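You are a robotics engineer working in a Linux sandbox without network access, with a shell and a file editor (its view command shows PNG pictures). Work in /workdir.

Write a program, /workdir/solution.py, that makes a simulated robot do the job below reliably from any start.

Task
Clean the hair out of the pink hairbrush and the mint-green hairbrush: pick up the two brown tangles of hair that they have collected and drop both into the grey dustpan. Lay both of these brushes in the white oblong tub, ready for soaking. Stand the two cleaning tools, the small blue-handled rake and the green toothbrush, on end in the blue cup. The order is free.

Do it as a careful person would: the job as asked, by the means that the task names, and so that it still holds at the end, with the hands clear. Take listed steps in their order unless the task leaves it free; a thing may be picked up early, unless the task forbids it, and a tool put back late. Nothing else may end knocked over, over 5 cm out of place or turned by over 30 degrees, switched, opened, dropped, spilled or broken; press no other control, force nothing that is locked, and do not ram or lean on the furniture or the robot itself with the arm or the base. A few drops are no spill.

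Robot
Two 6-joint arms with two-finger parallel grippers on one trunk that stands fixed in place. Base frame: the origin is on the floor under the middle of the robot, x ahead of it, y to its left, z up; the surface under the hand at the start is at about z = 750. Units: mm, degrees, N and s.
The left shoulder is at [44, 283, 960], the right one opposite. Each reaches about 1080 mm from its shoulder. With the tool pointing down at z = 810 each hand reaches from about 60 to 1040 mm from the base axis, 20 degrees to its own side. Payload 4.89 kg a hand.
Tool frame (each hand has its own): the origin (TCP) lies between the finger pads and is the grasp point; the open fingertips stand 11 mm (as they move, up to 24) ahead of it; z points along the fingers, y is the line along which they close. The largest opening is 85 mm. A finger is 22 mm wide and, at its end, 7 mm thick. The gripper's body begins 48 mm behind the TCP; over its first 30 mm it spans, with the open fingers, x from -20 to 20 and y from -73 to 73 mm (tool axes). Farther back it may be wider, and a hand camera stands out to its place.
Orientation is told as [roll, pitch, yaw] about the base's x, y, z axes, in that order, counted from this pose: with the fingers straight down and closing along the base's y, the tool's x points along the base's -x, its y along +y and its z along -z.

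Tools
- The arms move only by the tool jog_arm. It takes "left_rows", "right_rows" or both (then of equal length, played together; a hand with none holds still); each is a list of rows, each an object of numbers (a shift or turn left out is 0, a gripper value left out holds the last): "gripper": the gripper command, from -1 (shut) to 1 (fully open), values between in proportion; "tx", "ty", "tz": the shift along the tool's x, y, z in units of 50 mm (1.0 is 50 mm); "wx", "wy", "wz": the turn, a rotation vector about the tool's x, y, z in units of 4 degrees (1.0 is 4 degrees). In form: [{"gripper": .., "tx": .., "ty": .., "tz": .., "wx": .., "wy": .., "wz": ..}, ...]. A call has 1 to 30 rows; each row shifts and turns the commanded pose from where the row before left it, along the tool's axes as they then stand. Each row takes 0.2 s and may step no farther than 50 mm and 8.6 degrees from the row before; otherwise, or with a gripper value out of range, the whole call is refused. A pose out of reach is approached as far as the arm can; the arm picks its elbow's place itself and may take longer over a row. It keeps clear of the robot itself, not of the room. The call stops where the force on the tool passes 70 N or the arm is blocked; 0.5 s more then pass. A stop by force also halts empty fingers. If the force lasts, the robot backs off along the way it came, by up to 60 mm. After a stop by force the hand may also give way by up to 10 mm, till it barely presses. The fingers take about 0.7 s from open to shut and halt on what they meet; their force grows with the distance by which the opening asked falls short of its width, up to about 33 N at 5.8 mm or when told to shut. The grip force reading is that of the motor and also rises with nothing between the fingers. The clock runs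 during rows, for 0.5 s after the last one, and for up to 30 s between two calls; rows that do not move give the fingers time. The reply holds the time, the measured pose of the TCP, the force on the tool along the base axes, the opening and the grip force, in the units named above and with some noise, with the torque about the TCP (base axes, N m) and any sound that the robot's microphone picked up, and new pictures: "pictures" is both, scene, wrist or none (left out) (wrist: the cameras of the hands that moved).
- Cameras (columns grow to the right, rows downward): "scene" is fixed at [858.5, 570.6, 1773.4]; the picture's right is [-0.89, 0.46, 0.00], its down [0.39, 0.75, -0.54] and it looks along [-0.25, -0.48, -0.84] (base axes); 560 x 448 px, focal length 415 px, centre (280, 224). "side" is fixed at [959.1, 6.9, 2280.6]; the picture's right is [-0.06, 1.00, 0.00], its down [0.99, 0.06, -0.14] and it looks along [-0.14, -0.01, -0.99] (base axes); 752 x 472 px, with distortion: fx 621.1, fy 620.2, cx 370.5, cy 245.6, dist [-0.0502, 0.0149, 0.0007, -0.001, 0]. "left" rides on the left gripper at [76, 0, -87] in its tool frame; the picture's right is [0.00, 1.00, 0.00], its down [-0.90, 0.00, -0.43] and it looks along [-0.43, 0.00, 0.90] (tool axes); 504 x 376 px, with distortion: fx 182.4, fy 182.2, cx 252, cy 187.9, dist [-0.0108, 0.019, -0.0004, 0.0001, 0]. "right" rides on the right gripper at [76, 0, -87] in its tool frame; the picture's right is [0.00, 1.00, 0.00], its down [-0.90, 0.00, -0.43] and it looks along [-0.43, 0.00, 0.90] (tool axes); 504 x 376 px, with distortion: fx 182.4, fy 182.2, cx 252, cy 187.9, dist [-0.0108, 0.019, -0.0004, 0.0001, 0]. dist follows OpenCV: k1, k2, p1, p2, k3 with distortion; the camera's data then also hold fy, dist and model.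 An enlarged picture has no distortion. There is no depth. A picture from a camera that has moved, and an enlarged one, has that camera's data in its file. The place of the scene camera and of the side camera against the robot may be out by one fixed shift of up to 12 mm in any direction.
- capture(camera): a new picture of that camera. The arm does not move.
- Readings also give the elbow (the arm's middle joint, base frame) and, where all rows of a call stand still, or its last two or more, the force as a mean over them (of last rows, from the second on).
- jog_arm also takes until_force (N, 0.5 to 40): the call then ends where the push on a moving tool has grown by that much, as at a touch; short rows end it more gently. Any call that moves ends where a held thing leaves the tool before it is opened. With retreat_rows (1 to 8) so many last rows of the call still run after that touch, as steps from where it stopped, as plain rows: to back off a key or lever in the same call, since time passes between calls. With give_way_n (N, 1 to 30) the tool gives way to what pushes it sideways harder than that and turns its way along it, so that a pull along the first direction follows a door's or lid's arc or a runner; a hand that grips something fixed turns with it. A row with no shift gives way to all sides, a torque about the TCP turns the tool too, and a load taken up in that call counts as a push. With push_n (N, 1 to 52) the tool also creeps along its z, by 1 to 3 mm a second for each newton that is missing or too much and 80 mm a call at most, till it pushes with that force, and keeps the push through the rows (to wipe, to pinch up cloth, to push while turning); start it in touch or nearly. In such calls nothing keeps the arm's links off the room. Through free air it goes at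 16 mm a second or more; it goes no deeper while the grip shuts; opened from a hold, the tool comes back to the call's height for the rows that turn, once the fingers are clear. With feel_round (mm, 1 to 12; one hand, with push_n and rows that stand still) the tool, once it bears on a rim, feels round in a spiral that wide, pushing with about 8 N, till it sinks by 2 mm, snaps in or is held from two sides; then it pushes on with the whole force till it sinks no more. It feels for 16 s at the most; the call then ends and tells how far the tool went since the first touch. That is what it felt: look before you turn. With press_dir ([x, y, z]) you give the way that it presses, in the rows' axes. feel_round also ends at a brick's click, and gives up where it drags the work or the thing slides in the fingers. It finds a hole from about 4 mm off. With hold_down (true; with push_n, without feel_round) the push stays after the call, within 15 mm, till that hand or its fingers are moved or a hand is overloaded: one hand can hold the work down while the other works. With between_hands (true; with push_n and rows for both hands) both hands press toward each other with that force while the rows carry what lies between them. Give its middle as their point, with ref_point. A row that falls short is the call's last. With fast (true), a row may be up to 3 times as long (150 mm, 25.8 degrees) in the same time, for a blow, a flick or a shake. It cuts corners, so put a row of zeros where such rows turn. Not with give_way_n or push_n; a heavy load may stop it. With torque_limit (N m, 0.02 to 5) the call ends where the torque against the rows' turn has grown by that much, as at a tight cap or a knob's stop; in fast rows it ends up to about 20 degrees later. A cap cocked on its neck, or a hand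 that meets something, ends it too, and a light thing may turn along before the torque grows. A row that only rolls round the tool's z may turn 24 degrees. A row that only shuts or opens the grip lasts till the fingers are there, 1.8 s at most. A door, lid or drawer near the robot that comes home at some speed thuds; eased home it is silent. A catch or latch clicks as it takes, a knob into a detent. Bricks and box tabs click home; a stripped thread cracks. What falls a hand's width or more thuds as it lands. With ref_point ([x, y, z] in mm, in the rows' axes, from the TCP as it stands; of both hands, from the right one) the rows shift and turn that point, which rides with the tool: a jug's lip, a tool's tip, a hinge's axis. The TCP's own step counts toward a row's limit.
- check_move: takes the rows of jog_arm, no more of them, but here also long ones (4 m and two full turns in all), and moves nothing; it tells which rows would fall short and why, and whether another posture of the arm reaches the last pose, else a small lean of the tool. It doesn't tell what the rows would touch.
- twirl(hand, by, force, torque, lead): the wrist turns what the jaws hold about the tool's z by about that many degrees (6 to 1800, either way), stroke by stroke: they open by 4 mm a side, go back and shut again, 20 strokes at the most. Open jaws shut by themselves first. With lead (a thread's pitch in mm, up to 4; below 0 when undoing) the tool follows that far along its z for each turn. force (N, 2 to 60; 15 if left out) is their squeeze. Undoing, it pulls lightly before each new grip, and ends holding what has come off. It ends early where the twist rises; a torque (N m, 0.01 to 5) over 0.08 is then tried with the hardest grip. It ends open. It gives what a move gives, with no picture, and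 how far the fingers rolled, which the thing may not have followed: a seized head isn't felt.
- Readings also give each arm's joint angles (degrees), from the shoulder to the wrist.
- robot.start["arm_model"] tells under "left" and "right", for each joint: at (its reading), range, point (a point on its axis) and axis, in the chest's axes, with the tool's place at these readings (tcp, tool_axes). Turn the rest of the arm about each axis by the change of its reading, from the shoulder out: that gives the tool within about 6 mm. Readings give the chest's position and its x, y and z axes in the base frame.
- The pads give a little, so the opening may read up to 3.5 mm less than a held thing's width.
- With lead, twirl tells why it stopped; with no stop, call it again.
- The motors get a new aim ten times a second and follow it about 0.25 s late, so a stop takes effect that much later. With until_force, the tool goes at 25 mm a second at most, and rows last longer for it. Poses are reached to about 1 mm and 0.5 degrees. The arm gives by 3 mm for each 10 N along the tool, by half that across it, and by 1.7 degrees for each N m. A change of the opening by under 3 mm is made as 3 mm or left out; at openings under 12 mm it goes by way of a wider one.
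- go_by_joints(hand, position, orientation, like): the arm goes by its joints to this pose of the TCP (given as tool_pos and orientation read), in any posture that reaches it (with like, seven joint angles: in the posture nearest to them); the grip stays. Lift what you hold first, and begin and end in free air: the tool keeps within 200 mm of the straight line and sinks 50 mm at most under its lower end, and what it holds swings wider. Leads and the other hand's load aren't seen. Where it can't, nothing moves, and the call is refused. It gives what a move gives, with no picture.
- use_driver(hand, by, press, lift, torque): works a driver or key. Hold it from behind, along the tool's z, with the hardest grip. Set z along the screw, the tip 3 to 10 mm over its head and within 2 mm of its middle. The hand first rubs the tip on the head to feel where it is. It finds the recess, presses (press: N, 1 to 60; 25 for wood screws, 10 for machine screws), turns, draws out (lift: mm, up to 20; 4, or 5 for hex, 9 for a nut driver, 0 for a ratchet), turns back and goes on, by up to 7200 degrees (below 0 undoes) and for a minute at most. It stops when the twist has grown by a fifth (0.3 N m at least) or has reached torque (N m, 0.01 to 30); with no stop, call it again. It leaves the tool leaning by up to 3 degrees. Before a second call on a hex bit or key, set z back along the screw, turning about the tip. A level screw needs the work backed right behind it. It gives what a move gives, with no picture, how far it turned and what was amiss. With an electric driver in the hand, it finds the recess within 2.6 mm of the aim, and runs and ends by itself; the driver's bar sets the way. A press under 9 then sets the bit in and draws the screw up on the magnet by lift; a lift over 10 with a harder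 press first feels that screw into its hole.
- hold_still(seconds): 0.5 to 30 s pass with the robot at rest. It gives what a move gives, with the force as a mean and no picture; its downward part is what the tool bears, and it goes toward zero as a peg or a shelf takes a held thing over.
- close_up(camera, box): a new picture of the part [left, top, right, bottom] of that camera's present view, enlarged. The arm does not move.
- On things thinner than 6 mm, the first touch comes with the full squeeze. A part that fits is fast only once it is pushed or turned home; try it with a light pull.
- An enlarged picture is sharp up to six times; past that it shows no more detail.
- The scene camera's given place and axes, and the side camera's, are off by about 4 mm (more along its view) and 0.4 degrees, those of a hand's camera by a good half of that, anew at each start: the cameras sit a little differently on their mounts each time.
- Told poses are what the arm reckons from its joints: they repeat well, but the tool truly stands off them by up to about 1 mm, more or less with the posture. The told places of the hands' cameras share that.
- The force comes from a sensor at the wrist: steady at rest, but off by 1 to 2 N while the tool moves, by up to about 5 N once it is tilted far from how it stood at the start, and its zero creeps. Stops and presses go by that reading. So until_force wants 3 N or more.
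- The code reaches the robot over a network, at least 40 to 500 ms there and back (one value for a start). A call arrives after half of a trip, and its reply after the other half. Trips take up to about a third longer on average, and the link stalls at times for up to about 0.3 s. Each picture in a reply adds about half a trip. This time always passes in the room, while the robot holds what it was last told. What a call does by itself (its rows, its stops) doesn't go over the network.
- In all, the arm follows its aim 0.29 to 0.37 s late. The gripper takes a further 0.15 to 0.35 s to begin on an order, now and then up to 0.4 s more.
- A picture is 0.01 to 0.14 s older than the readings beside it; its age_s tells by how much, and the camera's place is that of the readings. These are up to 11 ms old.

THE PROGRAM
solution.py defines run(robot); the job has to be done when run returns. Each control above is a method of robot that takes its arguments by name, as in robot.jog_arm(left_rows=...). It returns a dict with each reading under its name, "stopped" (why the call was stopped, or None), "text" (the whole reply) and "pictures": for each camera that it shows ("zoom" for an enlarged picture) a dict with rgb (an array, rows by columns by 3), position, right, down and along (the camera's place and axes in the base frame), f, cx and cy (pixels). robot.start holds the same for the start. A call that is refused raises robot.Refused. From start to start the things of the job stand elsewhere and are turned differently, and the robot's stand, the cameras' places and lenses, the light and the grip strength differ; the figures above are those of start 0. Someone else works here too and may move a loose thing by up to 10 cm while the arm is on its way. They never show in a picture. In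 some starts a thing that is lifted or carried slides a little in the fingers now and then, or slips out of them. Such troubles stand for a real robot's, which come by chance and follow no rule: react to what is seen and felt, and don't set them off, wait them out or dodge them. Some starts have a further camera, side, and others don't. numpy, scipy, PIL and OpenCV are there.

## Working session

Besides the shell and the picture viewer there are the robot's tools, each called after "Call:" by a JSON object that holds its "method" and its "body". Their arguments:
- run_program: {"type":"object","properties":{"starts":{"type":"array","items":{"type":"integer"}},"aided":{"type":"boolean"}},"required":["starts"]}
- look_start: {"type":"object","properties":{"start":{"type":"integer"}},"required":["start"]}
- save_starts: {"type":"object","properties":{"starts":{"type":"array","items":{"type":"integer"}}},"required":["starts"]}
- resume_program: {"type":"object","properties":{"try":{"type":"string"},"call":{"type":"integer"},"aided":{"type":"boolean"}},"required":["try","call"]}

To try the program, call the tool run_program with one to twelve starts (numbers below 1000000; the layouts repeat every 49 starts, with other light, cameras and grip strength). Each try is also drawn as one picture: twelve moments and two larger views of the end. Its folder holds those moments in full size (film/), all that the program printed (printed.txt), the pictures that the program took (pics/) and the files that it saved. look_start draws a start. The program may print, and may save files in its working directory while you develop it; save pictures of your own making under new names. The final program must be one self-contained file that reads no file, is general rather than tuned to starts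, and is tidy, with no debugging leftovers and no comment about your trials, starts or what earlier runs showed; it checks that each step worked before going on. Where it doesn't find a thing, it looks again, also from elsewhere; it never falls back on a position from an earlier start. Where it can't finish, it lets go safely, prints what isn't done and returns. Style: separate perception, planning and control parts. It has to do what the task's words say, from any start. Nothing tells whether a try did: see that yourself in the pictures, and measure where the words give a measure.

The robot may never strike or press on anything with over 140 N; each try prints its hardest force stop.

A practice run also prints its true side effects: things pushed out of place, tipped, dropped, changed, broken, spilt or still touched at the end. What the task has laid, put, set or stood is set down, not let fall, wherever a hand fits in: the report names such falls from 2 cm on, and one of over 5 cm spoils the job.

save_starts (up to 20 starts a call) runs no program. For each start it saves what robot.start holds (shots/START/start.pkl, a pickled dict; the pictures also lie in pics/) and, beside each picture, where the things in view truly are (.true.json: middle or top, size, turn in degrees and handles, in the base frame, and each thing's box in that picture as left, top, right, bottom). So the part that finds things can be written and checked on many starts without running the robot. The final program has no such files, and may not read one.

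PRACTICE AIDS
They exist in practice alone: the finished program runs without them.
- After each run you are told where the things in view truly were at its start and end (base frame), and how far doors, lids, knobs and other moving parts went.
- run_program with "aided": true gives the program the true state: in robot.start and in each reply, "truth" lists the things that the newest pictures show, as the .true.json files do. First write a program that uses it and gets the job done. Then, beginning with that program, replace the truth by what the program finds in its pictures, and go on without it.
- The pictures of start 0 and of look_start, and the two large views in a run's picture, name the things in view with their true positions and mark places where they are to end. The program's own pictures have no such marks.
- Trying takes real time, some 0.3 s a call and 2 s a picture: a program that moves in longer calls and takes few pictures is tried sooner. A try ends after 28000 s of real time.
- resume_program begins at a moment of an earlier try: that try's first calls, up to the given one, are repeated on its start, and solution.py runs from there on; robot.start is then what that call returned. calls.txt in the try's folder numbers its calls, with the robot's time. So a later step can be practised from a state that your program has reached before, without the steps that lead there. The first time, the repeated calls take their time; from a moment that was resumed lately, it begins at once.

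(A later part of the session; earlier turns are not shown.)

```bash
cd /workdir && cat src/c_planning.py
```

```text
# =============================================================================
# Planning
# =============================================================================

Posture = namedtuple("Posture", "tool elbow wrist knuckle sideways strain")


class Arm:
    """Closed-form kinematics, elbow up. A state is the TCP's x, y, z and the wrist's pitch, roll and spin."""

    def __init__(self, model, chest):
        points, sideways = np.array(model["point"]), np.array(model["axis"][1])
        self.base = points[0] + chest
        self.upper = np.linalg.norm(np.cross(points[3] - points[1], sideways))
        self.fore = np.linalg.norm(np.cross(points[4] - points[3], sideways))
        self.link, self.hand = np.abs(np.array(model["axis"][5:]) @ (model["tcp"] - points[5]))
        self.offset = (points[5] - points[0]) @ sideways
        self.ranges = np.array(model["range"]) + (4, -4)

    def bearing(self, points, offset=0.0):
        x, y = np.moveaxis(points[..., :2] - self.base[:2], -1, 0)
        return np.degrees(np.arctan2(y, x) - np.arcsin(np.clip(offset / np.hypot(x, y), -1, 1)))

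    def state_of(self, tools):
        heading = self.bearing(tools[..., :3, 3] - self.hand * tools[..., :3, 2], self.offset)
        wrist = turn("z", -heading) @ tools @ DOWN
        angles = [np.arctan2(wrist[..., 0, 2], wrist[..., 2, 2]), np.arcsin(-wrist[..., 1, 2].clip(-1, 1)),
                  np.arctan2(wrist[..., 1, 0], wrist[..., 1, 1])]
        return np.concatenate([tools[..., :3, 3], np.degrees(np.stack(angles, axis=-1))], axis=-1)

    def posture(self, states, least_bend=12.0):
        """The tool's pose and the arm's joints for each state; the strain is infinite out of reach."""
        point, (pitch, roll, spin) = states[..., :3], np.moveaxis(states[..., 3:], -1, 0)
        heading = turn("z", self.bearing(point, self.offset + self.hand * np.sin(np.radians(roll))))
        link = heading @ turn("y", pitch)
        tool = moved(link @ turn("x", roll) @ turn("z", spin) @ DOWN, point)
        knuckle = point - self.hand * tool[..., :3, 2]
        ahead, sideways = heading[..., :3, 0], heading[..., :3, 1] * self.offset
        wrist = knuckle - self.link * link[..., :3, 0] - sideways
        out, rise = np.sum((wrist - self.base) * ahead, axis=-1), wrist[..., 2] - self.base[2]
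        cosine = (out ** 2 + rise ** 2 - self.upper ** 2 - self.fore ** 2) / (2 * self.upper * self.fore)
        bend = np.arccos(cosine.clip(-1, 1))
        lean = np.arctan2(out, rise) - np.arctan2(self.fore * np.sin(bend), self.upper + self.fore * np.cos(bend))
        elbow = self.base + self.upper * (np.sin(lean)[..., None] * ahead + np.cos(lean)[..., None] * UP)
        lean, bend = np.degrees(lean), np.degrees(bend)
        allowed = (bend > least_bend) & (bend < 150) & (np.abs(roll) < 72) & (out > 120)
        for joint, angle in ((1, lean), (4, lean + bend - pitch), (6, spin)):
            allowed &= (angle > self.ranges[joint, 0]) & (angle < self.ranges[joint, 1])
        strain = 12 * ramp(bend, 40, 12) + np.abs(spin) / 25 + np.abs(roll) / 15
        return Posture(tool, elbow, wrist, knuckle, sideways, np.where(allowed, strain, np.inf))

    def strain(self, tools):
        """The strain of each tool pose; infinite where the arm can't take it."""
        posture = self.posture(self.state_of(tools))
        return np.where(twist(posture.tool, tools) < 1, posture.strain, np.inf)

    def link_spheres(self, posture):
        """Centres and radii of spheres that fill the arm from the shoulder to the last joint."""
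        _, elbow, wrist, knuckle, sideways, _ = posture
        links = ((self.base + sideways, elbow + sideways, 8, 58), (elbow, wrist, 10, 44),
                 (wrist - 0.1 * sideways, wrist + sideways, 5, 42), (wrist + sideways, knuckle, 4, 48))
        centres = np.concatenate([np.linspace(a, b, count, axis=-2) for a, b, count, _ in links], axis=-2)
        return centres, np.concatenate([np.full(count, radius) for _, _, count, radius in links])

    def boxes(self, tool):
        """Boxes that hold the arm and its hand at this tool pose."""
        centres, radii = self.link_spheres(self.posture(self.state_of(tool)))
        links = [(shift(centre), np.full(3, radius)) for centre, radius in zip(centres[::2], radii[::2])]
        return links + boxes_at(tool @ shift(0, 0, -270), HAND_BOXES)


# The gripper's base, the wrist, the camera and the connector, as spheres in the tool frame.
HAND_BODY = np.array([(0, 0, z, 42) for z in range(-112, -270, -30)] + [(50, 0, -100, 12), (-52, 0, -140, 30)]
                     + [(x, y, z, 14) for x in (74, 92) for y in (-9, 9) for z in (-92, -110)], float)
# The same parts, the jaws and the fingers, as boxes from 270 mm behind the TCP on.
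HAND_BOXES = [(-42, 42, -42, 42, 200), (-82, 106, -28, 28, 192), (-20, 20, -70, 70, 245), (-11, 11, -35, 35, 294)]

FOOTPRINTS = {TUB: [(-135, 135, -76, 76, TUB_HEIGHT)], DUSTPAN: [(-43, 172, -123, 123, 55)]}
# The wall, and the left end of the counter, where other things are kept.
ROOM_BOXES = [(COUNTER_BACK, COUNTER_BACK + 400, -2000, 2000, 2000),
              (-60, COUNTER_BACK, COUNTER_LEFT + 20, 2000, 40), (0, COUNTER_BACK, COUNTER_LEFT + 170, 2000, 220)]
ROBOT_BOXES = [(-150, 170, -560, 560, 60), (-80, 60, -50, 50, 1200)]
PARKED = {"left": moved(DOWN, (400, 640, 1170)), "right": moved(DOWN, (400, -640, 1170))}
PARKED_BOXES = {"left": [(-50, 480, 480, 850, 750), (-50, 245, 230, 480, 750)],
                "right": [(-50, 480, -850, -480, 750), (-50, 245, -480, -230, 750)]}
SURVEY_POSES = {hand: [moved(turn("y", pitch) @ DOWN, (x, y, 1223)) for x, pitch in ((470, 1), (760, -14))]
                for hand, y in (("left", 300), ("right", -230))}
TANGLE_OPENING = 54.0
GRASP_SLACK = 22.0
FLOORS = {TUB: TUB_FLOOR, DUSTPAN: PAN_FLOOR}
CUP_RETREAT = shift(0, 0, -100)
CUP_BERTH = "the room that a tool in the cup may lean into"


def boxes_at(pose, boxes):
    """Boxes as pairs of the frame at their middle and their half sizes."""
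    return [(pose @ shift((x0 + x1) / 2, (y0 + y1) / 2, top / 2), np.array([x1 - x0, y1 - y0, top]) / 2)
            for x0, x1, y0, y1, top in boxes]


def skin(name):
    """Points spread over a rod's underside and top."""
    return np.vstack([lattice(np.linspace(x0, x1, int((x1 - x0) / 10) + 2), (y0, 0, y1), (2, top))
                      for x0, x1, y0, y1, top in BOXES[name]])


def distance_to(boxes, centres, radii=0.0, enough=40.0):
    """For each row of spheres, its least distance to the boxes, up to `enough`."""
    radii = np.broadcast_to(radii, centres.shape[:-1])
    least = np.full(radii.shape, enough)
    for pose, half in boxes:
        extent = np.abs(pose[:3, :3]) @ half + enough
        near = np.abs(centres[..., 0] - pose[0, 3]) - radii < extent[0]
        near &= np.abs(centres[..., 1] - pose[1, 3]) - radii < extent[1]
        if near.any():
            beyond = np.abs((centres[near] - pose[:3, 3]) @ pose[:3, :3]) - half
            distance = np.linalg.norm(np.maximum(beyond, 0), axis=1) + np.minimum(beyond.max(axis=1), 0)
            least[near] = np.minimum(least[near], distance - radii[near])
    return least.min(axis=-1)


def tips_at(orientations, points, opening):
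    """Tool poses whose shut fingers reach down to the points, and no corner of the open ones lower."""
    lean_x, lean_y = orientations[..., 2, 0], orientations[..., 2, 1]
    corner = -np.sign(lean_x) * 11 * ramp(np.abs(lean_x), 0.1, 0.7)
    tools = moved(orientations, points - fingertip(10) * orientations[..., :3, 2]
                  - corner[..., None] * orientations[..., :3, 0] * (1, 1, 0))
    return moved(tools, (11 * np.abs(lean_x) + (opening / 2 + 7) * np.abs(lean_y))[..., None] * UP)


def approach(tools, rise, back):
    """For each tool pose the way to it: a pose to look from, one close above it, and itself."""
    jaw = tools[..., :3, 1]
    above = moved(tools, rise * unit(UP - jaw * jaw[..., 2:]))
    return np.stack([moved(above, back * unit(UP - 2 * tools[..., :3, 2])), above, tools], axis=-3)


def rod_grasps(name, for_cup):
    """For each grip of a rod: the opening, tool poses in its frame with the fingertips down beside it, and costs."""
    rod = ROD[name]
    if for_cup:
        pitch, roll, spin = lattice((-28, -35, -45), [0], [180]).T
    else:
        pitch, roll, spin = lattice(range(-60, 61, 10), (0, -5, 5, -10, 10) if name in BRUSHES else [0], (0, 180)).T
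    orientations = turn("x", roll) @ turn("y", pitch) @ turn("z", spin) @ DOWN
    handle_unseen = (spin == 180) == (name in BRUSHES)
    costs = 0.5 * np.abs(pitch) + 3 * np.abs(roll) + 8 * handle_unseen
    for rank, (x, width) in enumerate([rod.standing_grip] if for_cup else rod.grips):
        tips = np.array([x, 0, 0.3 if name in BRUSHES else -0.7])
        yield width + GRASP_SLACK, tips_at(orientations, tips, width + GRASP_SLACK), costs + 15 * rank


Way = namedtuple("Way", "hand look above touch end opening cost")
Goal = namedtuple("Goal", "vessel poses costs rise back")
Load = namedtuple("Load", "name pose way")


class Planner:
    """Chooses hands, grasps, releases and paths that are in reach and keep clear of the scene."""

    def __init__(self, start, scene):
        self.arms = {hand: Arm(start["arm_model"][hand], start["chest position"]) for hand in HANDS}
        self.scene = scene
        self.failed_poses = {hand: [] for hand in HANDS}

    # ---- collisions

    def obstacles(self, hand, without=(), beside=()):
        """The boxes that a hand has to keep out of; `beside` are poses of the other hand, which else is parked."""
        scene, other = self.scene, other_hand(hand)
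        boxes = boxes_at(flat(0, 0), ROBOT_BOXES + PARKED_BOXES[other])
        for tool in beside:
            boxes += self.arms[other].boxes(tool)
        if scene.counter is not None:
            boxes += boxes_at(scene.counter, ROOM_BOXES)
        for name, pose in scene.poses.items():
            if name not in without:
                boxes += boxes_at(pose, BOXES[name])
        if CUP in scene.poses:
            for angle in range(45, 360, 45):
                boxes += boxes_at(scene.poses[CUP] @ turn("z", angle), BOXES[CUP])
            for name, pose in scene.standing.items():
                length = 2 * ROD[name].half_length
                if CUP_BERTH not in without:
                    boxes += boxes_at(scene.poses[CUP], [(*(0.45 * length * np.array([-1, 1, -1, 1])), length)])
                elif pose is not None:
                    boxes += boxes_at(pose, [(-length / 2, length / 2 - CUP_HEIGHT, -15, 15, 12)])
        if TANGLE not in without:
            for (x, y, z), _ in scene.tangles:
                boxes += boxes_at(flat(x, y), [(-16, 16, -16, 16, 1.5 * (z - TABLE))])
        return boxes

    def clearance(self, hand, posture, opening, boxes, load=None):
        """The room to spare round the arm, the hand and its load (points in the tool frame)."""
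        fingers = gripper_spheres(opening)
        centres, radii = self.arms[hand].link_spheres(posture)
        centres = np.concatenate([centres, carry(posture.tool, HAND_BODY[:, :3])], axis=-2)
        radii = np.concatenate([radii + 10, HAND_BODY[:, 3] + 8])
        room = np.minimum(distance_to(boxes, centres, radii), np.min(centres[..., 2] - radii, axis=-1) - TABLE - 12)
        room = np.minimum(room, distance_to(boxes, carry(posture.tool, fingers[:, :3]), fingers[:, 3] + 3))
        return room if load is None else np.minimum(room, distance_to(boxes, carry(posture.tool, load)))

    def _strain(self, hand, ways):
        arm = self.arms[hand]
        unbroken = np.ptp(arm.state_of(ways)[..., 5], axis=-1) < 90
        tried = sum(np.any((gap(ways, pose) < 25) & (twist(ways, pose) < 15), axis=-1)
                    for pose in self.failed_poses[hand])
        return np.where(unbroken, arm.strain(ways).max(axis=-1) + 25 * tried, np.inf)

    def _crowding(self, hand, ways, opening, boxes, load=None):
        arm = self.arms[hand]
        states = arm.state_of(ways)
        states = np.concatenate(list(np.linspace(states[:, :-1], states[:, 1:], 3, endpoint=False)) + [states[:, -1:]], 1)
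        room = self.clearance(hand, arm.posture(states), opening, boxes, load).min(axis=-1)
        return np.where(room > 0, 12 * ramp(room, 8, 0), np.inf)

    def _best(self, hands, ways, costs, opening, without, load=None, beside=()):
        """The cheapest of the ways that one of the hands can go, or None."""
        best = None
        for hand in hands:
            totals = costs + self._strain(hand, ways)
            order = np.argsort(totals)[:np.isfinite(totals).sum()]
            boxes = self.obstacles(hand, without, beside)
            for first in range(0, len(order), 24):
                batch = order[first:first + 24]
                if best and totals[batch[0]] >= best.cost - 4:
                    break
                checked = totals[batch] + self._crowding(hand, ways[batch], opening, boxes, load)
                if checked.min() < (best.cost if best else np.inf):
                    best = Way(hand, *ways[batch[np.argmin(checked)], [0, 1, 2, -1]], opening, checked.min())
        return best

    # ---- free moves

    def path(self, hand, start, end, opening, load, other_tool):
        """Tool poses from one free pose to another: the lowest roomy path, else the least tight one; or None."""
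        arm, boxes = self.arms[hand], self.obstacles(hand, beside=[other_tool])
        ends = arm.state_of(np.array([start, end]))
        ends[:, 5] = ends[:, 5].clip(*(arm.ranges[6] * 0.999))
        spare = self.clearance(hand, arm.posture(ends), opening, boxes, load) - 2
        detours = lattice(range(0, 361, 30), (0, 40, 120, 240))
        best, best_slack = None, -np.inf
        for lift, swerve in sorted(detours.tolist(), key=lambda detour: detour[0] + 1.5 * detour[1]):
            states = self._detour(arm.base, ends, lift, swerve)
            posture = arm.posture(states, least_bend=5.0)
            if not np.all(np.isfinite(posture.strain) | (gap(posture.tool, start) < 60)):
                continue
            room = self.clearance(hand, posture, opening, boxes, load)
            wanted = np.minimum(spare[0] + 0.1 * gap(posture.tool, start), spare[1] + 0.1 * gap(posture.tool, end))
            slack = np.min(room - np.minimum(wanted, 22))
            if slack > best_slack + 1 and np.all(room > np.minimum(wanted, 0)):
                best, best_slack = posture.tool, slack
            if best_slack > 0:
                break
        return best

    @staticmethod
    def _detour(shoulder, ends, lift, swerve):
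        """States between two ends: raised, and drawn in where they are far out, else bowed out round the shoulder."""
        is_far = np.linalg.norm(ends[:, :3] - shoulder, axis=1, keepdims=True) > 650
        first, last = vias = ends.copy()
        vias[:, :2] += swerve * is_far * unit(shoulder[:2] - ends[:, :2])
        vias[:, 2] = np.maximum(vias[:, 2], ends[:, 2].min() + lift)
< truncated lines 265-289 >
...ngle.support in BRUSHES:
            tools, costs = self._pinches_on_brush(tangle, retry)
            without = (TANGLE, tangle.support)
        else:
            tools, costs = self._pinches_on_level(tangle, retry)
            without = (TANGLE,)
        hands = [hand for hand in hands if self.drop(hand)]
        costs = costs + unlike(tools, last)
        return self._best(hands, approach(tools, 40, 55), costs, TANGLE_OPENING, without, beside=beside)

    def _pinches_on_brush(self, tangle, retry):
        """The hair's middle between the pads and the fingertips off the bristles, best shutting across the brush."""
        spin, pitch, roll = lattice(range(0, 360, 15), range(-20, 21, 5), (0, -6, 6, -12, 12)).T
        heading = turn("z", yaw_of(self.scene.poses[tangle.support]) + spin)
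        orientations = heading @ turn("y", pitch) @ turn("x", roll) @ DOWN
        depth = (0.7, 0.35, 1.0)[retry % 3] * (tangle.point[2] - TABLE - BRISTLE_HEIGHT + 3)
        depth = np.maximum(depth - 0.12 * np.abs(pitch) - 0.1 * np.abs(roll), 3.2)
        points = tangle.point + depth[:, None] * orientations[:, :3, 2] + (2.0, -2.0)[retry % 2] * heading[:, :3, 0]
        costs = (0.7 * np.abs(pitch) + 1.5 * np.abs(roll) + 5 * (1 - np.cos(np.radians(spin)))
                 + 12 * np.abs(np.sin(np.radians(spin))))
        return moved(orientations, points - fingertip(10) * orientations[:, :3, 2]), costs

    @staticmethod
    def _pinches_on_level(tangle, retry):
        spin, pitch, aside = lattice(range(0, 360, 15), range(-30, 31, 10), (0, -6, 6)).T
        point = np.r_[tangle.point[:2], TABLE + FLOORS.get(tangle.support, 0) + 0.5]
        points = point + (aside - 0.1 * pitch)[:, None] * turn("z", spin)[:, :3, 0]
        variety = 20 * (retry > 0) * np.sin(np.radians(spin - 60 * retry)) ** 2
        return (tips_at(turn("z", spin) @ turn("y", pitch) @ DOWN, points, TANGLE_OPENING),
                0.7 * np.abs(pitch) + 3 * np.abs(aside) + variety)

    def hold(self, brush, last=None):
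        """The way to hold a brush down by its handle so that the other hand can pinch its tangle, or None."""
        tangle, options = self.scene.hair_on(brush), []
        for hand in hands_for(last):
            pinch = self.pinch(tangle, hands=[other_hand(hand)])
            if pinch is None:
                continue
            tools, costs = self._presses(brush, hand, lattice((-80, -60, -40, -15), [13]))
            apart = np.linalg.norm((spot(tools, 0, 0, -150) - tangle.point)[:, :2], axis=1)
            costs = costs + pinch.cost + 40 * ramp(apart, 220, 140) + unlike(tools, last)
            way = self._best([hand], approach(tools, 20, 85), costs, 0, (brush,), beside=[pinch.look, pinch.touch])
            if way and self.pinch(tangle, hands=[pinch.hand], beside=[way.look, way.touch]):
                options.append(way)
        return cheapest(options)

    def sidestep(self, way):
        """A single pose beside a way's first, with room under the hand for a brush's head."""
        asides = np.array([50, -50, 30, -30])
        tools = way.look @ flat(0, asides, z=0)
        head = lattice(range(-30, 31, 15), range(-30, 31, 15), (30, 55))
        return self._best([way.hand], approach(tools, 0, 0), 50 - np.abs(asides), 0, (TANGLE,), head)

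    def drop(self, hand, last=None):
        """The way to let a tangle go just above a free part of the dustpan's floor."""
        points = carry(self.scene.poses[DUSTPAN], lattice([45], (-45, 0, 45), [PAN_FLOOR + 20]))
        taken = sum(100 * ramp(np.linalg.norm(points - tangle.point, axis=1), 90, 20) for tangle in self.scene.tangles)
        which, spin, pitch = lattice(range(3), range(0, 360, 15), (0, -15, 15)).T
        which = which.astype(int)
        tools = tips_at(turn("z", spin) @ turn("y", pitch) @ DOWN, points[which], TANGLE_OPENING)
        costs = (taken + np.array([0, 20, 0]))[which] + 0.5 * np.abs(pitch) + unlike(tools, last)
        return self._best([hand], approach(tools, 70, 70), costs, TANGLE_OPENING, (TANGLE,))

    # ---- brushes and tools

    def goal(self, name):
        return self._tub_goal(name) if name in BRUSHES else self._cup_goal(name)

    def _tub_goal(self, name):
        """Poses along a free side of the tub, rolled so that the hand leans off the wall; else on what is in it."""
        tub, axis = self.scene.poses[TUB], ROD[name].height
        side, offset, roll, yaw = lattice((-1, 1), (33, 37, 27), (10, 15, 20, 26), (0, 180)).T
        poses = (tub @ flat(0, side * offset, z=TUB_FLOOR + axis + 2 + 0.4 * roll)
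                 @ turn("x", side * roll) @ turn("z", yaw) @ shift(0, 0, -axis))
        room = distance_to(self.obstacles(HANDS[0], (name, TUB, TANGLE)), carry(poses, skin(name)))
        if room.max() < 8:
            poses = moved(poses, 24 * UP)
        return Goal(TUB, poses, 0.3 * roll + 0.8 * np.abs(offset - 33), 95, 50)

    def _cup_goal(self, name):
        """Poses in the cup that lean away from the hand, lest the tool fall into it, and along a tool already there."""
        heading, lean, lift = lattice(range(0, 360, 10), (14, 9, 4), (4, 9)).T
        toward_hand = turn("z", heading)[:, :3, 0]
        feet, costs = 7 * toward_hand, 2 * (14 - lean) + lift
        for other in self.scene.standing.values():
            if other is not None:
                free_side = unit(other[:3, 0] * (1, 1, 0))
                feet, costs = 16 * free_side + 8 * UP, costs + 30 * (1 - toward_hand @ free_side)
        poses = turn("z", heading) @ turn("y", 90 - lean) @ shift(-ROD[name].half_length, 0, -ROD[name].height)
        poses = moved(poses, spot(self.scene.poses[CUP], 0, 0, CUP_FLOOR) + feet + lift[:, None] * UP)
        return Goal(CUP, poses, costs, 125 if self.scene.standing else 115, 80)

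    @staticmethod
    def table_goal(pose):
        return Goal(None, moved(pose, 2 * UP)[None], np.zeros(1), 40, 55)

    def release(self, load, goal, last=None):
        """The way to bring a held rod to one of the goal's poses."""
        name, held, grasp = load
        tools = goal.poses @ inverse(held)
        ways = approach(tools, goal.rise, goal.back)
        costs = goal.costs + unlike(tools, last)
        without = (name, TANGLE, CUP_BERTH) if goal.vessel == CUP else (name, TANGLE)
        if goal.vessel == CUP:
            costs = costs + self.arms[grasp.hand].strain(tools @ CUP_RETREAT)
        if goal.vessel:
            ways, costs = self._looking_past_load(ways, costs, goal.vessel)
        costs = costs + 20 * ~self.scene.on_counter(ways[:, 0, :3, 3], 50)
        if last:
            costs = costs + 30 * ramp(gap(ways[:, 0], last.look), 20, 40)
        opening = grasp.opening - GRASP_SLACK + (11 if name in BRUSHES else 26)
        return self._best([grasp.hand], ways, costs, opening, without, carry(held, skin(name)))

    def lenient_release(self, load, goal, last=None):
        """As a release, but a rod that has swung in the fingers may be laid down with one end first."""
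        for pitch in [0] if goal.vessel == CUP else (0, -6, 6, -12, 12):
            way = self.release(load, goal._replace(poses=moved(goal.poses @ turn("y", pitch), abs(pitch) * UP)), last)
            if way:
                return way
        return None

    @staticmethod
    def _looking_past_load(ways, costs, vessel):
        """The ways, each with several first poses from which the vessel is seen beside the load."""
        above = ways[:, 1]
        if vessel == CUP:
            looks = [(above @ shift(0, aside, -40) @ turn("y", 12), 0) for aside in (50, -50)]
        else:
            uphill = above[:, :3, 1] * np.sign(above[:, 2:3, 1])
            looks = [(moved(ways[:, 0], aside * uphill), cost) for aside, cost in ((100, 0), (50, 15), (0, 30))]
        return (np.concatenate([np.concatenate([look[:, None], ways[:, 1:]], axis=1) for look, _ in looks]),
                np.concatenate([costs + cost for _, cost in looks]))

    def _grasps(self, name, pose, hand, for_cup, last=None):
        """All the ways to grasp a rod at this pose with this hand, cheapest first."""
        boxes, found = self.obstacles(hand, (name, TANGLE, CUP_BERTH)), []
        for opening, grasps, costs in rod_grasps(name, for_cup):
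            ways = approach(pose @ grasps, 25, 80)
            costs = costs + self._strain(hand, ways) + unlike(ways[:, 2], last)
            usable = np.isfinite(costs)
            if usable.any():
                costs[usable] += self._crowding(hand, ways[usable], opening, boxes)
            found += [Way(hand, *way, way[-1], opening, cost) for way, cost in zip(ways, costs) if np.isfinite(cost)]
        return sorted(found, key=lambda way: way.cost)

    def _transfer(self, name, pose, grasps, goal):
        """The first of the grasps from which the rod can be brought to the goal, or None."""
        for grasp in grasps[:8]:
            release = self.release(Load(name, inverse(grasp.touch) @ pose, grasp), goal)
            if release:
                return grasp._replace(cost=grasp.cost + release.cost)
        return None

    def grasp(self, name, goal, last=None, pose=None):
        """The way to grasp a rod so that the same hand can bring it to the goal, or None."""
        pose = self.scene.poses[name] if pose is None else pose
        return cheapest(self._transfer(name, pose, self._grasps(name, pose, hand, goal.vessel == CUP, last), goal)
                        for hand in hands_for(last))

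    def free_places(self, name):
        """Level poses for a rod on the open counter, with a cost for the nearness of other things."""
        poses = flat(*lattice(range(300, 951, 40), range(-280, 321, 40), range(0, 360, 30)).T)
        points = carry(poses, lattice(np.linspace(-1, 1, 9) * ROD[name].half_length, [0], [10]))
        boxes = [box for other, pose in self.scene.poses.items() if other != name
                 for box in boxes_at(pose, BOXES[other] + FOOTPRINTS.get(other, []))]
        boxes += [box for (x, y, _), _ in self.scene.tangles for box in boxes_at(flat(x, y), [(-20, 20, -20, 20, 20)])]
        room = distance_to(boxes, points, enough=110.0)
        seam = np.abs((spot(poses, -25, 0, 0) - self.scene.counter[:3, 3]) @ self.scene.counter[:3, 0])
        usable = self.scene.on_counter(points, 60).all(axis=1) & (room > 45) & (seam > 50)
        return poses[usable], 20 * ramp(room[usable], 110, 45)

    def relay(self, name, goal):
        """A place to lay a rod that can't go to its goal in one grasp, and from which it can; or None."""
        pose = self.scene.poses[name]
        grasps = {hand: self._grasps(name, pose, hand, False) for hand in HANDS}
        places, costs = self.free_places(name)
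        costs = costs + gap(places, pose) / 60 + twist(places, pose) / 30
        first, last = np.full((2, len(places)), np.inf)
        _, regrasps, regrasp_costs = next(rod_grasps(name, goal.vessel == CUP))
        for hand in HANDS:
            for grasp in grasps[hand][:2]:
                ways = approach(places @ inverse(pose) @ grasp.touch, 40, 55)
                first = np.minimum(first, grasp.cost + self._strain(hand, ways))
            for regrasp in regrasps[np.argsort(regrasp_costs)[:3]]:
                onward = self._strain(hand, approach(goal.poses @ regrasp, goal.rise, goal.back)).min()
                last = np.minimum(last, onward + self._strain(hand, approach(places @ regrasp, 25, 80)))
        costs = costs + first + last
        for index in np.argsort(costs)[:min(120, np.isfinite(costs).sum())]:
            stop = self.table_goal(places[index])
            if (any(self._transfer(name, pose, grasps[hand][:2], stop) for hand in HANDS)
                    and self.grasp(name, goal, pose=places[index])):
                return stop
        return None

    def drag(self, name, last=None):
        """The way to press shut fingertips on a rod and to draw it nearer and into the open, or None."""
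        options = []
        for hand in hands_for(last):
            tools, costs = self._presses(name, hand, ROD[name].tops)
            for pull, pull_cost in self._pulls(name, hand)[:8]:
                ways = np.concatenate([approach(tools, 20, 85), moved(tools, pull)[:, None]], axis=1)
                options.append(self._best([hand], ways, costs + pull_cost + unlike(tools, last), 0, (name, CUP_BERTH)))
                if options[-1]:
                    break
        return cheapest(options)

    def _presses(self, name, hand, tops):
        """Tool poses, with costs, whose shut fingertips rest on one of these points of a rod."""
        pose = self.scene.poses[name]
        which, swerve, tilt, spin = lattice(range(len(tops)), (0, -35, 35, -70, 70), range(0, 56, 5),
                                            (0, -90, 90, -160, 160)).T
        heading = turn("z", self.arms[hand].bearing(pose[:3, 3]) + swerve)
        orientations = heading @ turn("y", -tilt) @ turn("z", spin) @ DOWN
        lowest = -np.clip(orientations[:, 2, :2] / 0.25, -1, 1) * (11, 7)
        tips = np.einsum("nij,nj->ni", orientations[:, :3, :3], np.c_[lowest, np.full(len(lowest), fingertip(0))])
        costs = 3 * which + 0.4 * tilt + 15 * ramp(tilt, 30, 55)
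        return moved(orientations, carry(pose, np.insert(tops, 1, 0, axis=1))[which.astype(int)] - tips), costs

    def _pulls(self, name, hand):
        """Level pulls along which a rod meets nothing, cheapest first."""
        pose, boxes = self.scene.poses[name], self.obstacles(hand, (name, TANGLE, CUP_BERTH))
        heading, length = lattice(range(0, 360, 15), (130, 100, 70, 45)).T
        pulls = turn("z", heading)[:, :3, 0] * length[:, None]
        stages = [carry(pose, skin(name)) + share * pulls[:, None] for share in (0.25, 0.5, 0.75, 1)]
        room = np.array([distance_to(boxes, stage, enough=70.0) for stage in stages])
        usable = (room.min(axis=0) > 3) & self.scene.on_counter(stages[-1], 15).all(axis=1)
        remoteness = np.maximum(np.linalg.norm(pose[:2, 3] + pulls[:, :2], axis=1) - 650, 0)
        costs = 15 * ramp(room[-1], 70, 5) + 10 * ramp(room.min(axis=0), 20, 3) + 0.2 * remoteness + 0.02 * length
        return [(pulls[i], costs[i]) for i in np.argsort(costs) if usable[i]]


def spread_out(points):
    """Places on the table under these points, leaving out unknown ones and those close to an earlier one."""
    places = []
    for point in points:
        if point is not None and all(np.linalg.norm(point[:2] - place[:2]) > 80 for place in places):
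            places.append(np.r_[point[:2], TABLE])
    return places


def other_hand(hand):
    return HANDS[hand == "left"]


def cheapest(ways):
    return min((way for way in ways if way), key=lambda way: way.cost, default=None)


def hands_for(last):
    """A second plan keeps to the hand of the first."""
    return [last.hand] if last else HANDS


def unlike(tools, last):
    """A cost that makes a second plan keep to the tool's orientation of the first."""
    return np.minimum(twist(tools, last.touch), 40) if last else 0.0
```

```bash
cd /workdir && cat src/d_control.py; cat dev/tail.py
```

```text
# =============================================================================
# Control
# =============================================================================

class Setback(Exception):
    """A step didn't work; the scene has to be looked at again."""


class NoWay(Setback):
    """A step can't be begun as things stand."""


class Hands:
    """The robot's calls, in terms of poses."""

    def __init__(self, robot):
        self.robot = robot
        self.reading = robot.start
        self.camera_errors = {hand: camera_error(robot.start["pictures"][hand], self.tool(hand)) for hand in HANDS}

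    def tool(self, hand):
        pose = shift(self.reading[hand + "_tool_pos"])
        pose[:3, :3] = Rotation.from_euler("xyz", self.reading[hand + "_orientation"], degrees=True).as_matrix()
        return pose @ DOWN

    def opening(self, hand):
        return self.reading[hand + "_gripper_width"]

    def _jog(self, hand, rows, **options):
        for first in range(0, len(rows), 30):
            self.reading = self.robot.jog_arm(**{hand + "_rows": rows[first:first + 30]}, **options)
            if self.reading["stopped"]:
                break
        return self.reading["stopped"]

    def follow(self, hand, poses, step=46.0, opening=None, **options):
        """Move through the poses in even rows of at most `step` mm; return why it stopped, if it did."""
        poses = np.concatenate([self.tool(hand)[None], poses])
        effort = np.maximum(gap(poses[1:], poses[:-1]) / step, twist(poses[1:], poses[:-1]) / 8.0)
        effort = np.r_[0, np.cumsum(effort + 1e-6)]
        marks = np.linspace(0, effort[-1], int(np.ceil(effort[-1])) + 1)
        points = np.column_stack([np.interp(marks, effort, column) for column in poses[:, :3, 3].T])
        turns = Slerp(effort, Rotation.from_matrix(poses[:, :3, :3]))(marks)
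        shifts = turns[:-1].inv().apply(np.diff(points, axis=0)) / 50
        spins = (turns[:-1].inv() * turns[1:]).as_rotvec(degrees=True) / 4
        rows = [dict(zip(("tx", "ty", "tz", "wx", "wy", "wz"), row)) for row in np.hstack([shifts, spins]).tolist()]
        if opening is not None:
            rows[0]["gripper"] = self._command(opening)
        return self._jog(hand, rows, **options)

    def press_along(self, hand, pull):
        """Press lightly straight down while moving by `pull`, and keep on pressing."""
        tool = self.tool(hand)
        press = {"push_n": 6, "press_dir": (-tool[2, :3]).tolist(), "hold_down": True}
        self._jog(hand, [{"tz": 0}] * 3, **press)
        if np.any(pull):
            self.follow(hand, [moved(self.tool(hand), pull)], step=8, **press)

    def set_opening(self, hand, opening):
        self._jog(hand, [{"gripper": self._command(opening)}])
        return self.opening(hand)

    @staticmethod
    def _command(opening):
        return float(np.clip(opening / 42.5 - 1, -1, 1))

    def look(self, hand, box=None):
        """The view of a hand's camera: all of it, or a part enlarged."""
        if box is None:
            picture = self.robot.capture(camera=hand)["pictures"][hand]
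        else:
            picture = self.robot.close_up(camera=hand, box=[int(side) for side in box])["pictures"]["zoom"]
        tool = self.tool(hand)
        position = picture["position"] - tool[:3, :3] @ self.camera_errors[hand]
        return View({**picture, "position": position}, tool, self.opening(hand))

    def look_past_fingers(self, hand):
        rows, columns = self.robot.start["pictures"][hand]["rgb"].shape[:2]
        return self.look(hand, (0.22 * columns, 0, 0.78 * columns, 0.56 * rows))

    def look_closely(self, hand, view, point, radius):
        """An enlargement of the part of the hand's present view round a point."""
        size = np.array(view.rays.shape[1::-1])
        half = np.clip(radius * view.focal[0] / ((point - view.position) @ view.axes[2]) / size[1], 0.085, 0.4) * size
        middle = np.clip(view.project(point), half, size - half)
        return self.look(hand, (*(middle - half), *(middle + half)))


class Job:
    """The steps of the job, each with its checks."""

    ROUNDS = 16
    TRIES = 7

    def __init__(self, robot):
        self.hands = Hands(robot)
        self.scene = Scene()
        self.planner = Planner(robot.start, self.scene)
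        self.troubles = (Setback, robot.Refused)
        self.failures = Counter()
        self.put_off = Counter()
        self.in_doubt = set()
        self.last_seen = {}
        self.load = None
        self.way_in = None
        self.holding = None

    def run(self):
        """Work through what a survey shows to be undone, until one shows nothing; return what is left."""
        self.attempt("survey", self.survey)
        for _ in range(self.ROUNDS):
            if self.next_step() is None:
                break
            for _ in (TANGLE,) + RODS:
                name = self.next_step()
                step = self.clear_hair if name == TANGLE else functools.partial(self.put_away, name)
                if name is None or not self.attempt(name, step):
                    break
                self.put_off.clear()
            self.attempt("survey", self.survey)
        for hand in HANDS:
            self.attempt("parking", functools.partial(self.park, hand))
        return self.undone()

    def next_step(self):
        """The first thing undone that can be worked on; a brush waits till it is clean."""
        steps = [name for name in self.undone() if self.failures[name] < self.TRIES and not self.scene.hair_on(name)]
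        return min(steps, key=lambda name: self.put_off[name], default=None)

    def undone(self):
        scene = self.scene
        hair = [TANGLE] if scene.loose_tangles() or len(scene.tangles) < TANGLES else []
        return hair + [name for name in RODS if not scene.is_home(name) or name in self.in_doubt]

    def attempt(self, name, step):
        """Try a step; tell whether it worked."""
        try:
            step()
        except self.troubles as trouble:
            print(f"{name}: {trouble}")
            self.failures[name] += 1
            self.put_off[name] += isinstance(trouble, NoWay) and name in self.in_doubt
            self.in_doubt.add(name)
            self.let_go_safely()
            return False
        self.in_doubt.discard(name)
        return True

    def failure_at(self, hand, pose, reason):
        """A setback that lies with the pose that was chosen, so that another is preferred next time."""
        self.planner.failed_poses[hand].append(pose)
        return Setback(reason)

    def let_go_safely(self):
        """After a setback: back out, and put what is still held back where it was, or else straight down."""
        for remedy in (self.withdraw, self.put_back, self.lower_and_open, self.stop_holding):
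            try:
                remedy()
            except self.troubles as trouble:
                print(f"letting go: {trouble}")
        self.load = self.way_in = self.holding = None

    def put_back(self):
        if self.load:
            way = self.load.way
            self.travel(way.hand, way.look)
            self.hover(way)
            self.feel(way.hand, way.touch)
            self.let_go(way)
            self.withdraw()

    def lower_and_open(self):
        if self.load:
            tool = self.hands.tool(self.load.way.hand)
            self.way_in = way = self.load.way._replace(look=tool, above=tool)
            self.feel(way.hand, moved(tool, (TABLE - tool[2, 3]) * UP))
            self.let_go(way)
            self.withdraw()

    # ---- moving

    def move(self, hand, poses, **options):
        """Move through the poses; a stop that wasn't asked for, or the loss of the load, is a setback."""
        stopped = self.hands.follow(hand, poses, **options)
        self.check_grip(stopped)
        if stopped and "until_force" not in options:
            raise Setback(stopped)

    def check_grip(self, stopped=None):
        if self.load:
            name, hand = self.load.name, self.load.way.hand
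            self.last_seen[name] = self.hands.tool(hand)[:3, 3]
            if "left the tool" in (stopped or "") if name == TANGLE else self.hands.opening(hand) < 2.5:
                self.load = None
                raise Setback("it is not in the fingers")

    def travel(self, hand, pose, opening=None):
        """Go through free air, with whatever the hand holds."""
        load = carry(self.load.pose, skin(self.load.name)) if self.holds_rod(hand) else None
        width = max(self.hands.opening(hand), opening or 0)
        tool = self.hands.tool(hand)
        path = self.planner.path(hand, tool, pose, width, load, self.hands.tool(other_hand(hand)))
        if path is None:
            if tool[2, 3] < TABLE + 350:
                self.feel(hand, moved(tool, 50 * UP))
            raise self.failure_at(hand, pose, "no free path")
        self.move(hand, path, opening=opening)

    def park(self, hand):
        if gap(self.hands.tool(hand), PARKED[hand]) > 20:
            self.travel(hand, PARKED[hand], OPEN)

    def hover(self, way):
        self.way_in = way
        self.move(way.hand, [way.look, way.above], step=20, opening=None if self.load else way.opening)

    def feel(self, hand, pose, slack=np.inf):
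        """Move slowly to a pose, stopping at a touch; it is a setback to stay short by more than the slack."""
        self.move(hand, [pose], step=4.8, until_force=4.0)
        if gap(self.hands.tool(hand), pose) > slack:
            raise self.failure_at(hand, pose, "the hand was stopped short")

    def press_on(self, name, plan):
        """Press the shut fingertips on a rod and go to the way's end; return the way, or None if there is none."""
        way = self.home_in(functools.partial(plan, name), lambda _, view: self.refind(name, view),
                           lambda view: self.scene.is_unmoved(view, name))
        if way:
            self.feel(way.hand, moved(way.touch, -UP), 12)
            pull = way.end[:3, 3] - way.touch[:3, 3]
            self.way_in = way._replace(above=moved(way.above, pull), look=moved(way.look, pull))
            self.hands.press_along(way.hand, pull)
        return way

    def let_go(self, way):
        self.load = None
        self.hands.set_opening(way.hand, way.opening)

    def withdraw(self):
        """Go back out along the way by which a hand has come down."""
        way = self.way_in
        if way:
            below = self.hands.tool(way.hand)[2, 3] < way.above[2, 3]
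            self.move(way.hand, [way.above, way.look] if below else [way.look], step=15)
            self.way_in = None

    def home_in(self, plan, update, mark):
        """Look and plan until the plan holds still, and come to hover; return the way, or None if there is none.

        `plan(last way)` makes a way, `update(hand, view)` renews the beliefs that it rests on, and
        `mark(view)` tells whether they still hold when the hand has come close.
        """
        way, before = plan(None), None
        for _ in range(6):
            if way is None:
                return None
            hand = way.hand
            update(hand, self.look_from(way))
            tool, way = self.hands.tool(hand), plan(way)
            if way and gap(way.look, tool) < 25 and twist(way.look, tool) < 25:
                self.hover(way)
                load = self.load
                if mark(self.look(hand)) and load is self.load or before and gap(before.touch, way.touch) < 4:
                    return way
                before = way
                self.withdraw()
        raise self.failure_at(hand, self.hands.tool(hand), "the plan keeps changing")

    # ---- looking

    def look(self, hand):
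        """The view of a hand's camera, less the rod that the hand holds; a slide of that rod is noted."""
        view = self.hands.look(hand)
        if not self.holds_rod(hand):
            return view
        tool = self.hands.tool(hand)
        pose = slid_pose(view, self.load.name, tool, self.load.pose)
        if pose is not None:
            self.load = self.load._replace(pose=pose)
        return view.without(self.load.name, tool @ self.load.pose)

    def look_from(self, way):
        if not self.holding:
            self.park(other_hand(way.hand))
        self.travel(way.hand, way.look, None if self.load else OPEN)
        return self.look(way.hand)

    def look_round(self, point, distance, radius):
        """Enlarged views of a place from several sides."""
        return [self.hands.look_closely(way.hand, self.look_from(way), point, radius)
                for way in self.planner.viewpoints(point, distance)]

    def survey(self):
        """Find everything from high up, then look from close by for what is missing or in doubt."""
        views = []
        aside = (0, 60, -60)[sum(self.failures.values()) % 3]
        for hand in sorted(HANDS, key=lambda each: self.hands.tool(each)[2, 3]):
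            for pose in sorted(SURVEY_POSES[hand], key=lambda each: gap(each, self.hands.tool(hand))):
                self.travel(hand, moved(pose, (0, aside, 0)), OPEN)
                views.append(self.hands.look_past_fingers(hand))
        scene = self.scene
        self.last_seen.update({name: pose[:3, 3] for name, pose in scene.poses.items()})
        scene.survey(views)
        for name in VESSELS + RODS:
            if name in self.in_doubt or name not in scene.poses and name not in scene.standing:
                self.search(name, views)
        if TANGLE in self.in_doubt or len(scene.tangles) < TANGLES:
            self.search_tangles()

    def search(self, name, overview):
        """Look for a thing where the overview best suggests it, where it last was, and in the cup."""
        hint = self.scene.poses.pop(name, None)
        if hint is None:
            hint = best_of(locate([view], name) for view in overview).pose
        for place in spread_out([hint[:3, 3], self.last_seen.get(name)]):
            views = self.look_round(place, 260, 230)
            if views and self.scene.find_anyhow(views, name, place):
                return
        if name in TOOLS and CUP in self.scene.poses:
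            self.look_into_cup()

    def search_tangles(self):
        scene = self.scene
        seen = spread_out([tangle.point for tangle in scene.loose_tangles()])
        likely = [spot(scene.poses[name], 50, 0, 0) for name in BRUSHES + (DUSTPAN, TUB) if name in scene.poses]
        for index, place in enumerate(spread_out(seen + [self.last_seen.get(TANGLE)] + likely)):
            if index < len(seen) or len(scene.tangles) < TANGLES:
                scene.find_tangles(self.look_round(place, 200, 170), near=place)

    def look_into_cup(self):
        views = self.look_round(spot(self.scene.poses[CUP], 0, 0, CUP_HEIGHT), 210, 130)
        if not views:
            raise Setback("no way to look into the cup")
        self.refind(CUP, *views)
        self.scene.find_standing(views)

    def refind(self, name, *views):
        if not self.scene.find(views, name, near=self.scene.poses[name]):
            raise Setback(f"the {name} is no longer where it was")

    def need(self, *names):
        for name in names:
            if name not in self.scene.poses:
                raise NoWay(f"the {name} was not found")

    # ---- hair

    def clear_hair(self):
        self.need(DUSTPAN)
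        for _ in range(10):
            loose = self.scene.loose_tangles()
            if loose and not any(self.work_on(tangle) for tangle in loose):
                raise NoWay("there is no way to pinch it")
        if TANGLE in self.undone():
            raise NoWay("not both are seen in the dustpan")

    def work_on(self, tangle):
        """Bring a tangle to the dustpan, or its brush within reach of both hands; tell whether there was a way."""
        brush = tangle.support
        if brush in BRUSHES:
            self.holding, self.way_in = self.press_on(brush, self.planner.hold), None
            tangle = self.scene.hair_on(brush) or tangle
            awkward = np.linalg.norm(tangle.point[:2]) > 820 or not self.planner.pinch(tangle)
            if not self.holding and awkward and self.draw_nearer(brush):
                return True
        taken = self.pinch(tangle)
        self.stop_holding()
        if taken:
            self.drop_in_dustpan()
        return taken

    def stop_holding(self):
        way, self.holding = self.holding, None
        if way:
            self.move(way.hand, [way.above, way.look], step=15)

    def pinch(self, tangle):
        """Take a tangle in the fingers; tell whether there was a way to it."""
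        holding = self.holding
        hands, beside = ([other_hand(holding.hand)], [holding.look, holding.touch]) if holding else (HANDS, [])

        def plan(last):
            return self.planner.pinch(tangle, self.failures[TANGLE], [last.hand] if last else hands, last, beside)

        def update(_, view):
            nonlocal tangle
            if tangle.support in BRUSHES and not holding:
                self.refind(tangle.support, view)
                tangle = self.scene.hair_on(tangle.support) or tangle
            expected, tangle = tangle, self.scene.follow_tangle(view, tangle)
            if tangle is None or expected.support in BRUSHES and np.linalg.norm(tangle.point - expected.point) > 15:
                raise Setback("it is no longer where it was")

        way = self.home_in(plan, update, lambda view: hair_at(view, tangle.point, 8))
        if way is None:
            return False
        self.feel(way.hand, way.touch, 8)
        if self.hands.set_opening(way.hand, 0) > 6:
            self.let_go(way)
            raise Setback("the fingers met more than hair")
        self.load = Load(TANGLE, None, way)
        self.scene.tangles = [each for each in self.scene.tangles if each is not tangle]
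        self.withdraw()
        view = self.look(way.hand)
        in_fingers = self.hands.opening(way.hand) > 0.3 or hair_at(view, spot(way.look, 0, 0, fingertip(0)), 12)
        if hair_at(view, tangle.point, 45) and not in_fingers:
            self.hover(way)
            self.let_go(way)
            raise Setback("it stayed behind")
        if tangle.support in BRUSHES and not holding and not self.still_lies(tangle.support, way, view):
            raise Setback("the brush came up with the hair")
        return True

    def still_lies(self, brush, way, view):
        """Whether a brush has stayed on the table: it is where it was, or it doesn't follow a step aside."""
        if self.scene.is_unmoved(view, brush):
            return True
        aside = self.planner.sidestep(way)
        if aside is None or not self.scene.find([view], brush, self.scene.poses[brush]):
            return False
        self.move(way.hand, [aside.look], step=15)
        return self.scene.is_unmoved(self.look(way.hand), brush)

    def drop_in_dustpan(self):
        hand = self.load.way.hand
        way = self.home_in(functools.partial(self.planner.drop, hand), lambda _, view: self.refind(DUSTPAN, view),
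                           lambda view: self.scene.is_unmoved(view, DUSTPAN))
        if way is None:
            raise Setback("no way to the dustpan")
        self.feel(hand, way.touch)
        self.let_go(way)
        self.withdraw()
        before = len(self.scene.tangles)
        self.scene.find_tangles([self.look(hand)], near=way.touch[:3, 3], radius=60)
        if len(self.scene.tangles) <= before:
            raise Setback("it is not seen in the dustpan")

    # ---- brushes and tools

    def holds_rod(self, hand):
        return self.load is not None and self.load.way.hand == hand and self.load.name != TANGLE

    def put_away(self, name):
        self.need(TUB if name in BRUSHES else CUP)
        for _ in range(7):
            goal = self.planner.goal(name)
            # A brush that came into the tub by a mishap is laid there anew, if the hand can get at it.
            if self.scene.is_home(name) and not (name in self.in_doubt and name in BRUSHES
                                                 and self.planner.grasp(name, goal)):
                return
            self.need(name)
            if not self.planner.grasp(name, goal):
                goal = self.planner.relay(name, goal)
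            if goal is None:
                if not self.draw_nearer(name):
                    raise NoWay("there is no way to take it")
            elif self.pick_up(name, goal):
                self.put_down(goal)
                self.in_doubt.discard(name)
        raise Setback("it doesn't get to its place")

    def draw_nearer(self, name):
        """Slide a rod toward the robot under the shut fingertips; tell whether there was a way to."""
        way = self.press_on(name, self.planner.drag)
        if way is None:
            return False
        before = self.scene.poses[name]
        self.scene.place(name, moved(before, way.end[:3, 3] - way.touch[:3, 3]))
        self.withdraw()
        self.hands.set_opening(way.hand, OPEN)
        view = self.look(way.hand)
        self.refind(name, view)
        if gap(self.scene.poses[name], before) < 15:
            raise self.failure_at(way.hand, way.touch, f"the {name} didn't come along")
        if self.scene.hair_on(name):
            self.scene.follow_tangle(view, self.scene.hair_on(name))
        return True

    def pick_up(self, name, goal):
        """Take a rod so that it can be brought to the goal; tell whether there was a way to it."""
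        def update(hand, view):
            self.refind(name, view)
            if name == RAKE:
                self.refind(name, self.hands.look_closely(hand, view, spot(self.scene.poses[name], -21, 0, 6), 95))

        way = self.home_in(functools.partial(self.planner.grasp, name, goal), update,
                           lambda view: self.scene.is_unmoved(view, name))
        if way is None:
            return False
        self.feel(way.hand, way.touch, 6)
        self.hands.set_opening(way.hand, 0)
        self.load = Load(name, inverse(self.hands.tool(way.hand)) @ self.scene.poses.pop(name), way)
        self.withdraw()
        return True

    def put_down(self, goal):
        name, vessel = self.load.name, goal.vessel

        def update(_, view):
            nonlocal goal
            if vessel:
                self.refind(vessel, view)
                goal = self.planner.goal(name)

        way = self.home_in(lambda last: self.planner.lenient_release(self.load, goal, last), update,
                           lambda view: not vessel or self.scene.is_unmoved(view, vessel))
        if way is None:
            raise Setback("no way to put it down")
        self.feel(way.hand, way.touch, 14)
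        if vessel == CUP:
            self.leave_in_cup(name, way)
            return
        laid = self.hands.tool(way.hand) @ self.load.pose
        self.let_go(way)
        self.scene.poses[name] = flat(*laid[:2, 3], yaw_of(laid))
        self.withdraw()
        self.hands.set_opening(way.hand, OPEN)
        self.refind(name, self.look(way.hand))

    def leave_in_cup(self, name, way):
        """Let a tool go in the cup, back out from beside it, and see that it stands there."""
        if not self.scene.is_seen(self.look(way.hand), CUP, self.scene.poses[CUP], 0.5):
            raise Setback("the cup has moved")
        self.let_go(way._replace(opening=OPEN))
        self.scene.standing[name] = None
        back = self.hands.tool(way.hand) @ CUP_RETREAT
        self.way_in = way._replace(above=back, look=back)
        self.withdraw()
        self.look_into_cup()
        if name not in self.scene.standing:
            raise Setback("it is not seen in the cup")


def run(robot):
    undone = Job(robot).run()
    print("Not done: " + ", ".join(undone) if undone else "The job is done.")


# ---------------- development harness ----------------
import pickle, time, sys, traceback
_N={PINK:PINK,MINT:MINT,RAKE:'brush-cleaning rake',TOOTHBRUSH:'old toothbrush',TUB:'soaking tub',DUSTPAN:'dustpan',CUP:'plastic cup'}
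_L=[];_S=[];_T={};_J=[None];_t0=time.time()
def _log(*a):
    j=_J[0]; _L.append('%6.1f %4.0f '%(j.hands.reading['t'] if j else 0,time.time()-_t0)+' '.join(str(x) for x in a))
_print=print
def print(*a): _log('PRINT',*a); _print(str(a[0])[:160])
def _stack(): return '/'.join(f.name for f in traceback.extract_stack() if f.name in('survey','pinch','drop_in_dustpan','draw_nearer','pick_up','put_down','leave_in_cup','let_go_safely','home_in','park','feel','withdraw','hover','search','press_on','stop_holding','search_tangles','look_into_cup'))
def _short(t): return (t.get('centre',t.get('top')),t.get('yaw'),t.get('tilt'))
class _Spy:
    def __init__(s,r): s._r=r; s.start=r.start; s.Refused=r.Refused; s.n=0
    def __getattr__(s,name):
        def call(**kw):
            r=getattr(s._r,name)(**kw); s.n+=1; j=_J[0]
            if name in('capture','close_up'):
                p=dict(list(r['pictures'].values())[0]);h=kw['camera']
                p.update(cam=h,truth=r.get('truth'),tag=_stack(),call=s.n,load=(j.load.way.hand,j.load.name,j.load.pose) if j.load else None,poses=dict(j.scene.poses),counter=j.scene.counter)
                if h in HANDS: p.update(tool=j.hands.tool(h),opening=j.hands.opening(h))
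                p['rgb']=np.asarray(p['rgb'],np.uint8); _S.append(p)
                _log('#%d'%s.n,name,h,p['tag'],'shot',len(_S)-1)
                for t in r.get('truth') or []:
                    o=_T.get(t['name'])
                    if 'top' in t and o: t=dict(t,centre=t['top'][:2]+[787.])
                    if o and np.abs(np.subtract(_short(o)[0],_short(t)[0]))[:2 if 'tub' in t['name'] else 3].max()>2: _log('      TRUTH',t['name'],_short(t))
                    _T[t['name']]=t
            else:
                h='left' if 'left_rows' in kw else 'right'; rows=kw.get(h+'_rows',[])
                _log('#%d'%s.n,name[:3],h[0],len(rows),_stack(),r[h+'_tool_pos'],[round(x) for x in r[h+'_orientation']],'w',r[h+'_gripper_width'],'F',r[h+'_wrist_force'],r['stopped'] or '',*[(k,v) for k,v in r.items() if 'sound' in k or 'heard' in k or 'micro' in k])
            return r
        return call
def _err(name,pose):
    t=_T.get(_N[name])
    if not t: return ''
    c=_short(t)[0]; d=inverse(flat(c[0],c[1],0 if name==CUP else t['yaw']+180*(name==TOOTHBRUSH)))@pose; per={TUB:180,CUP:1e-9}.get(name,360)
    return 'err %.1f %.1f %.1f'%(d[0,3],d[1,3],(yaw_of(d)+per/2)%per-per/2)
_locate=locate
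def locate(views,name,*a,**k):
    f=_locate(views,name,*a,**k); pose,score=f
    if sys._getframe(1).f_code.co_name!='is_unmoved': _log('      locate',name,pose[:3,3].round(),round(yaw_of(pose)),'score %.2f'%score,_err(name,pose))
    return f
_lp=locate_propped
def locate_propped(views,name,*a,**k):
    f=_lp(views,name,*a,**k); pose,score=f; _log('      propped',name,pose[:3,3].round(),round(yaw_of(pose)),'pitch %d'%np.degrees(np.arcsin(-pose[2,0])),'score %.2f'%score,_err(name,pose)); return f
_fih=slid_pose
def slid_pose(view,name,tool,held,*a):
    pose=_fih(view,name,tool,held,*a)
    if pose is None: return pose
    d=inverse(held)@pose; t=_T.get(_N[name])
    e='' if not t else 'tilt true %d fit %d'%(t['tilt'],np.degrees(np.arccos((tool@pose)[2,2])))
    _log('      SLID',name,d[:3,3].round(1),'pitch %.1f'%np.degrees(np.arctan2(d[0,2],d[0,0])),e); return pose
_ft=Scene.find_tangles
def _ft2(s,*a,**k):
    f=_ft(s,*a,**k); _log('      tangles',[(t.point.round().astype(int).tolist(),*t[1:]) for t in f],'true',[np.int_(_T[n]['centre']).tolist() for n in _T if 'tangle' in n]); return f
Scene.find_tangles=_ft2
_ji=Job.__init__
def _ji2(s,r): _ji(s,r); _J[0]=s; _log('camera',{h:e.round(1).tolist() for h,e in s.hands.camera_errors.items()})
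Job.__init__=_ji2
_run=run
def run(robot):
    try: _run(_Spy(robot))
    except BaseException: _log(traceback.format_exc()); raise
    finally:
        open('log.txt','w').write('\n'.join(_L)+'\n'); pickle.dump(_S,open('shots.pkl','wb'))
_sl=Scene.is_unmoved
def _sl2(s,v,n):
    r=_sl(s,v,n)
    if not r: _log('      MOVED',n)
    return r
Scene.is_unmoved=_sl2
_fs=Scene.find_standing
def _fs2(s,v):
    _fs(s,v); _log('      standing',{n:round(yaw_of(p)) for n,p in s.standing.items()})
Scene.find_standing=_fs2
```

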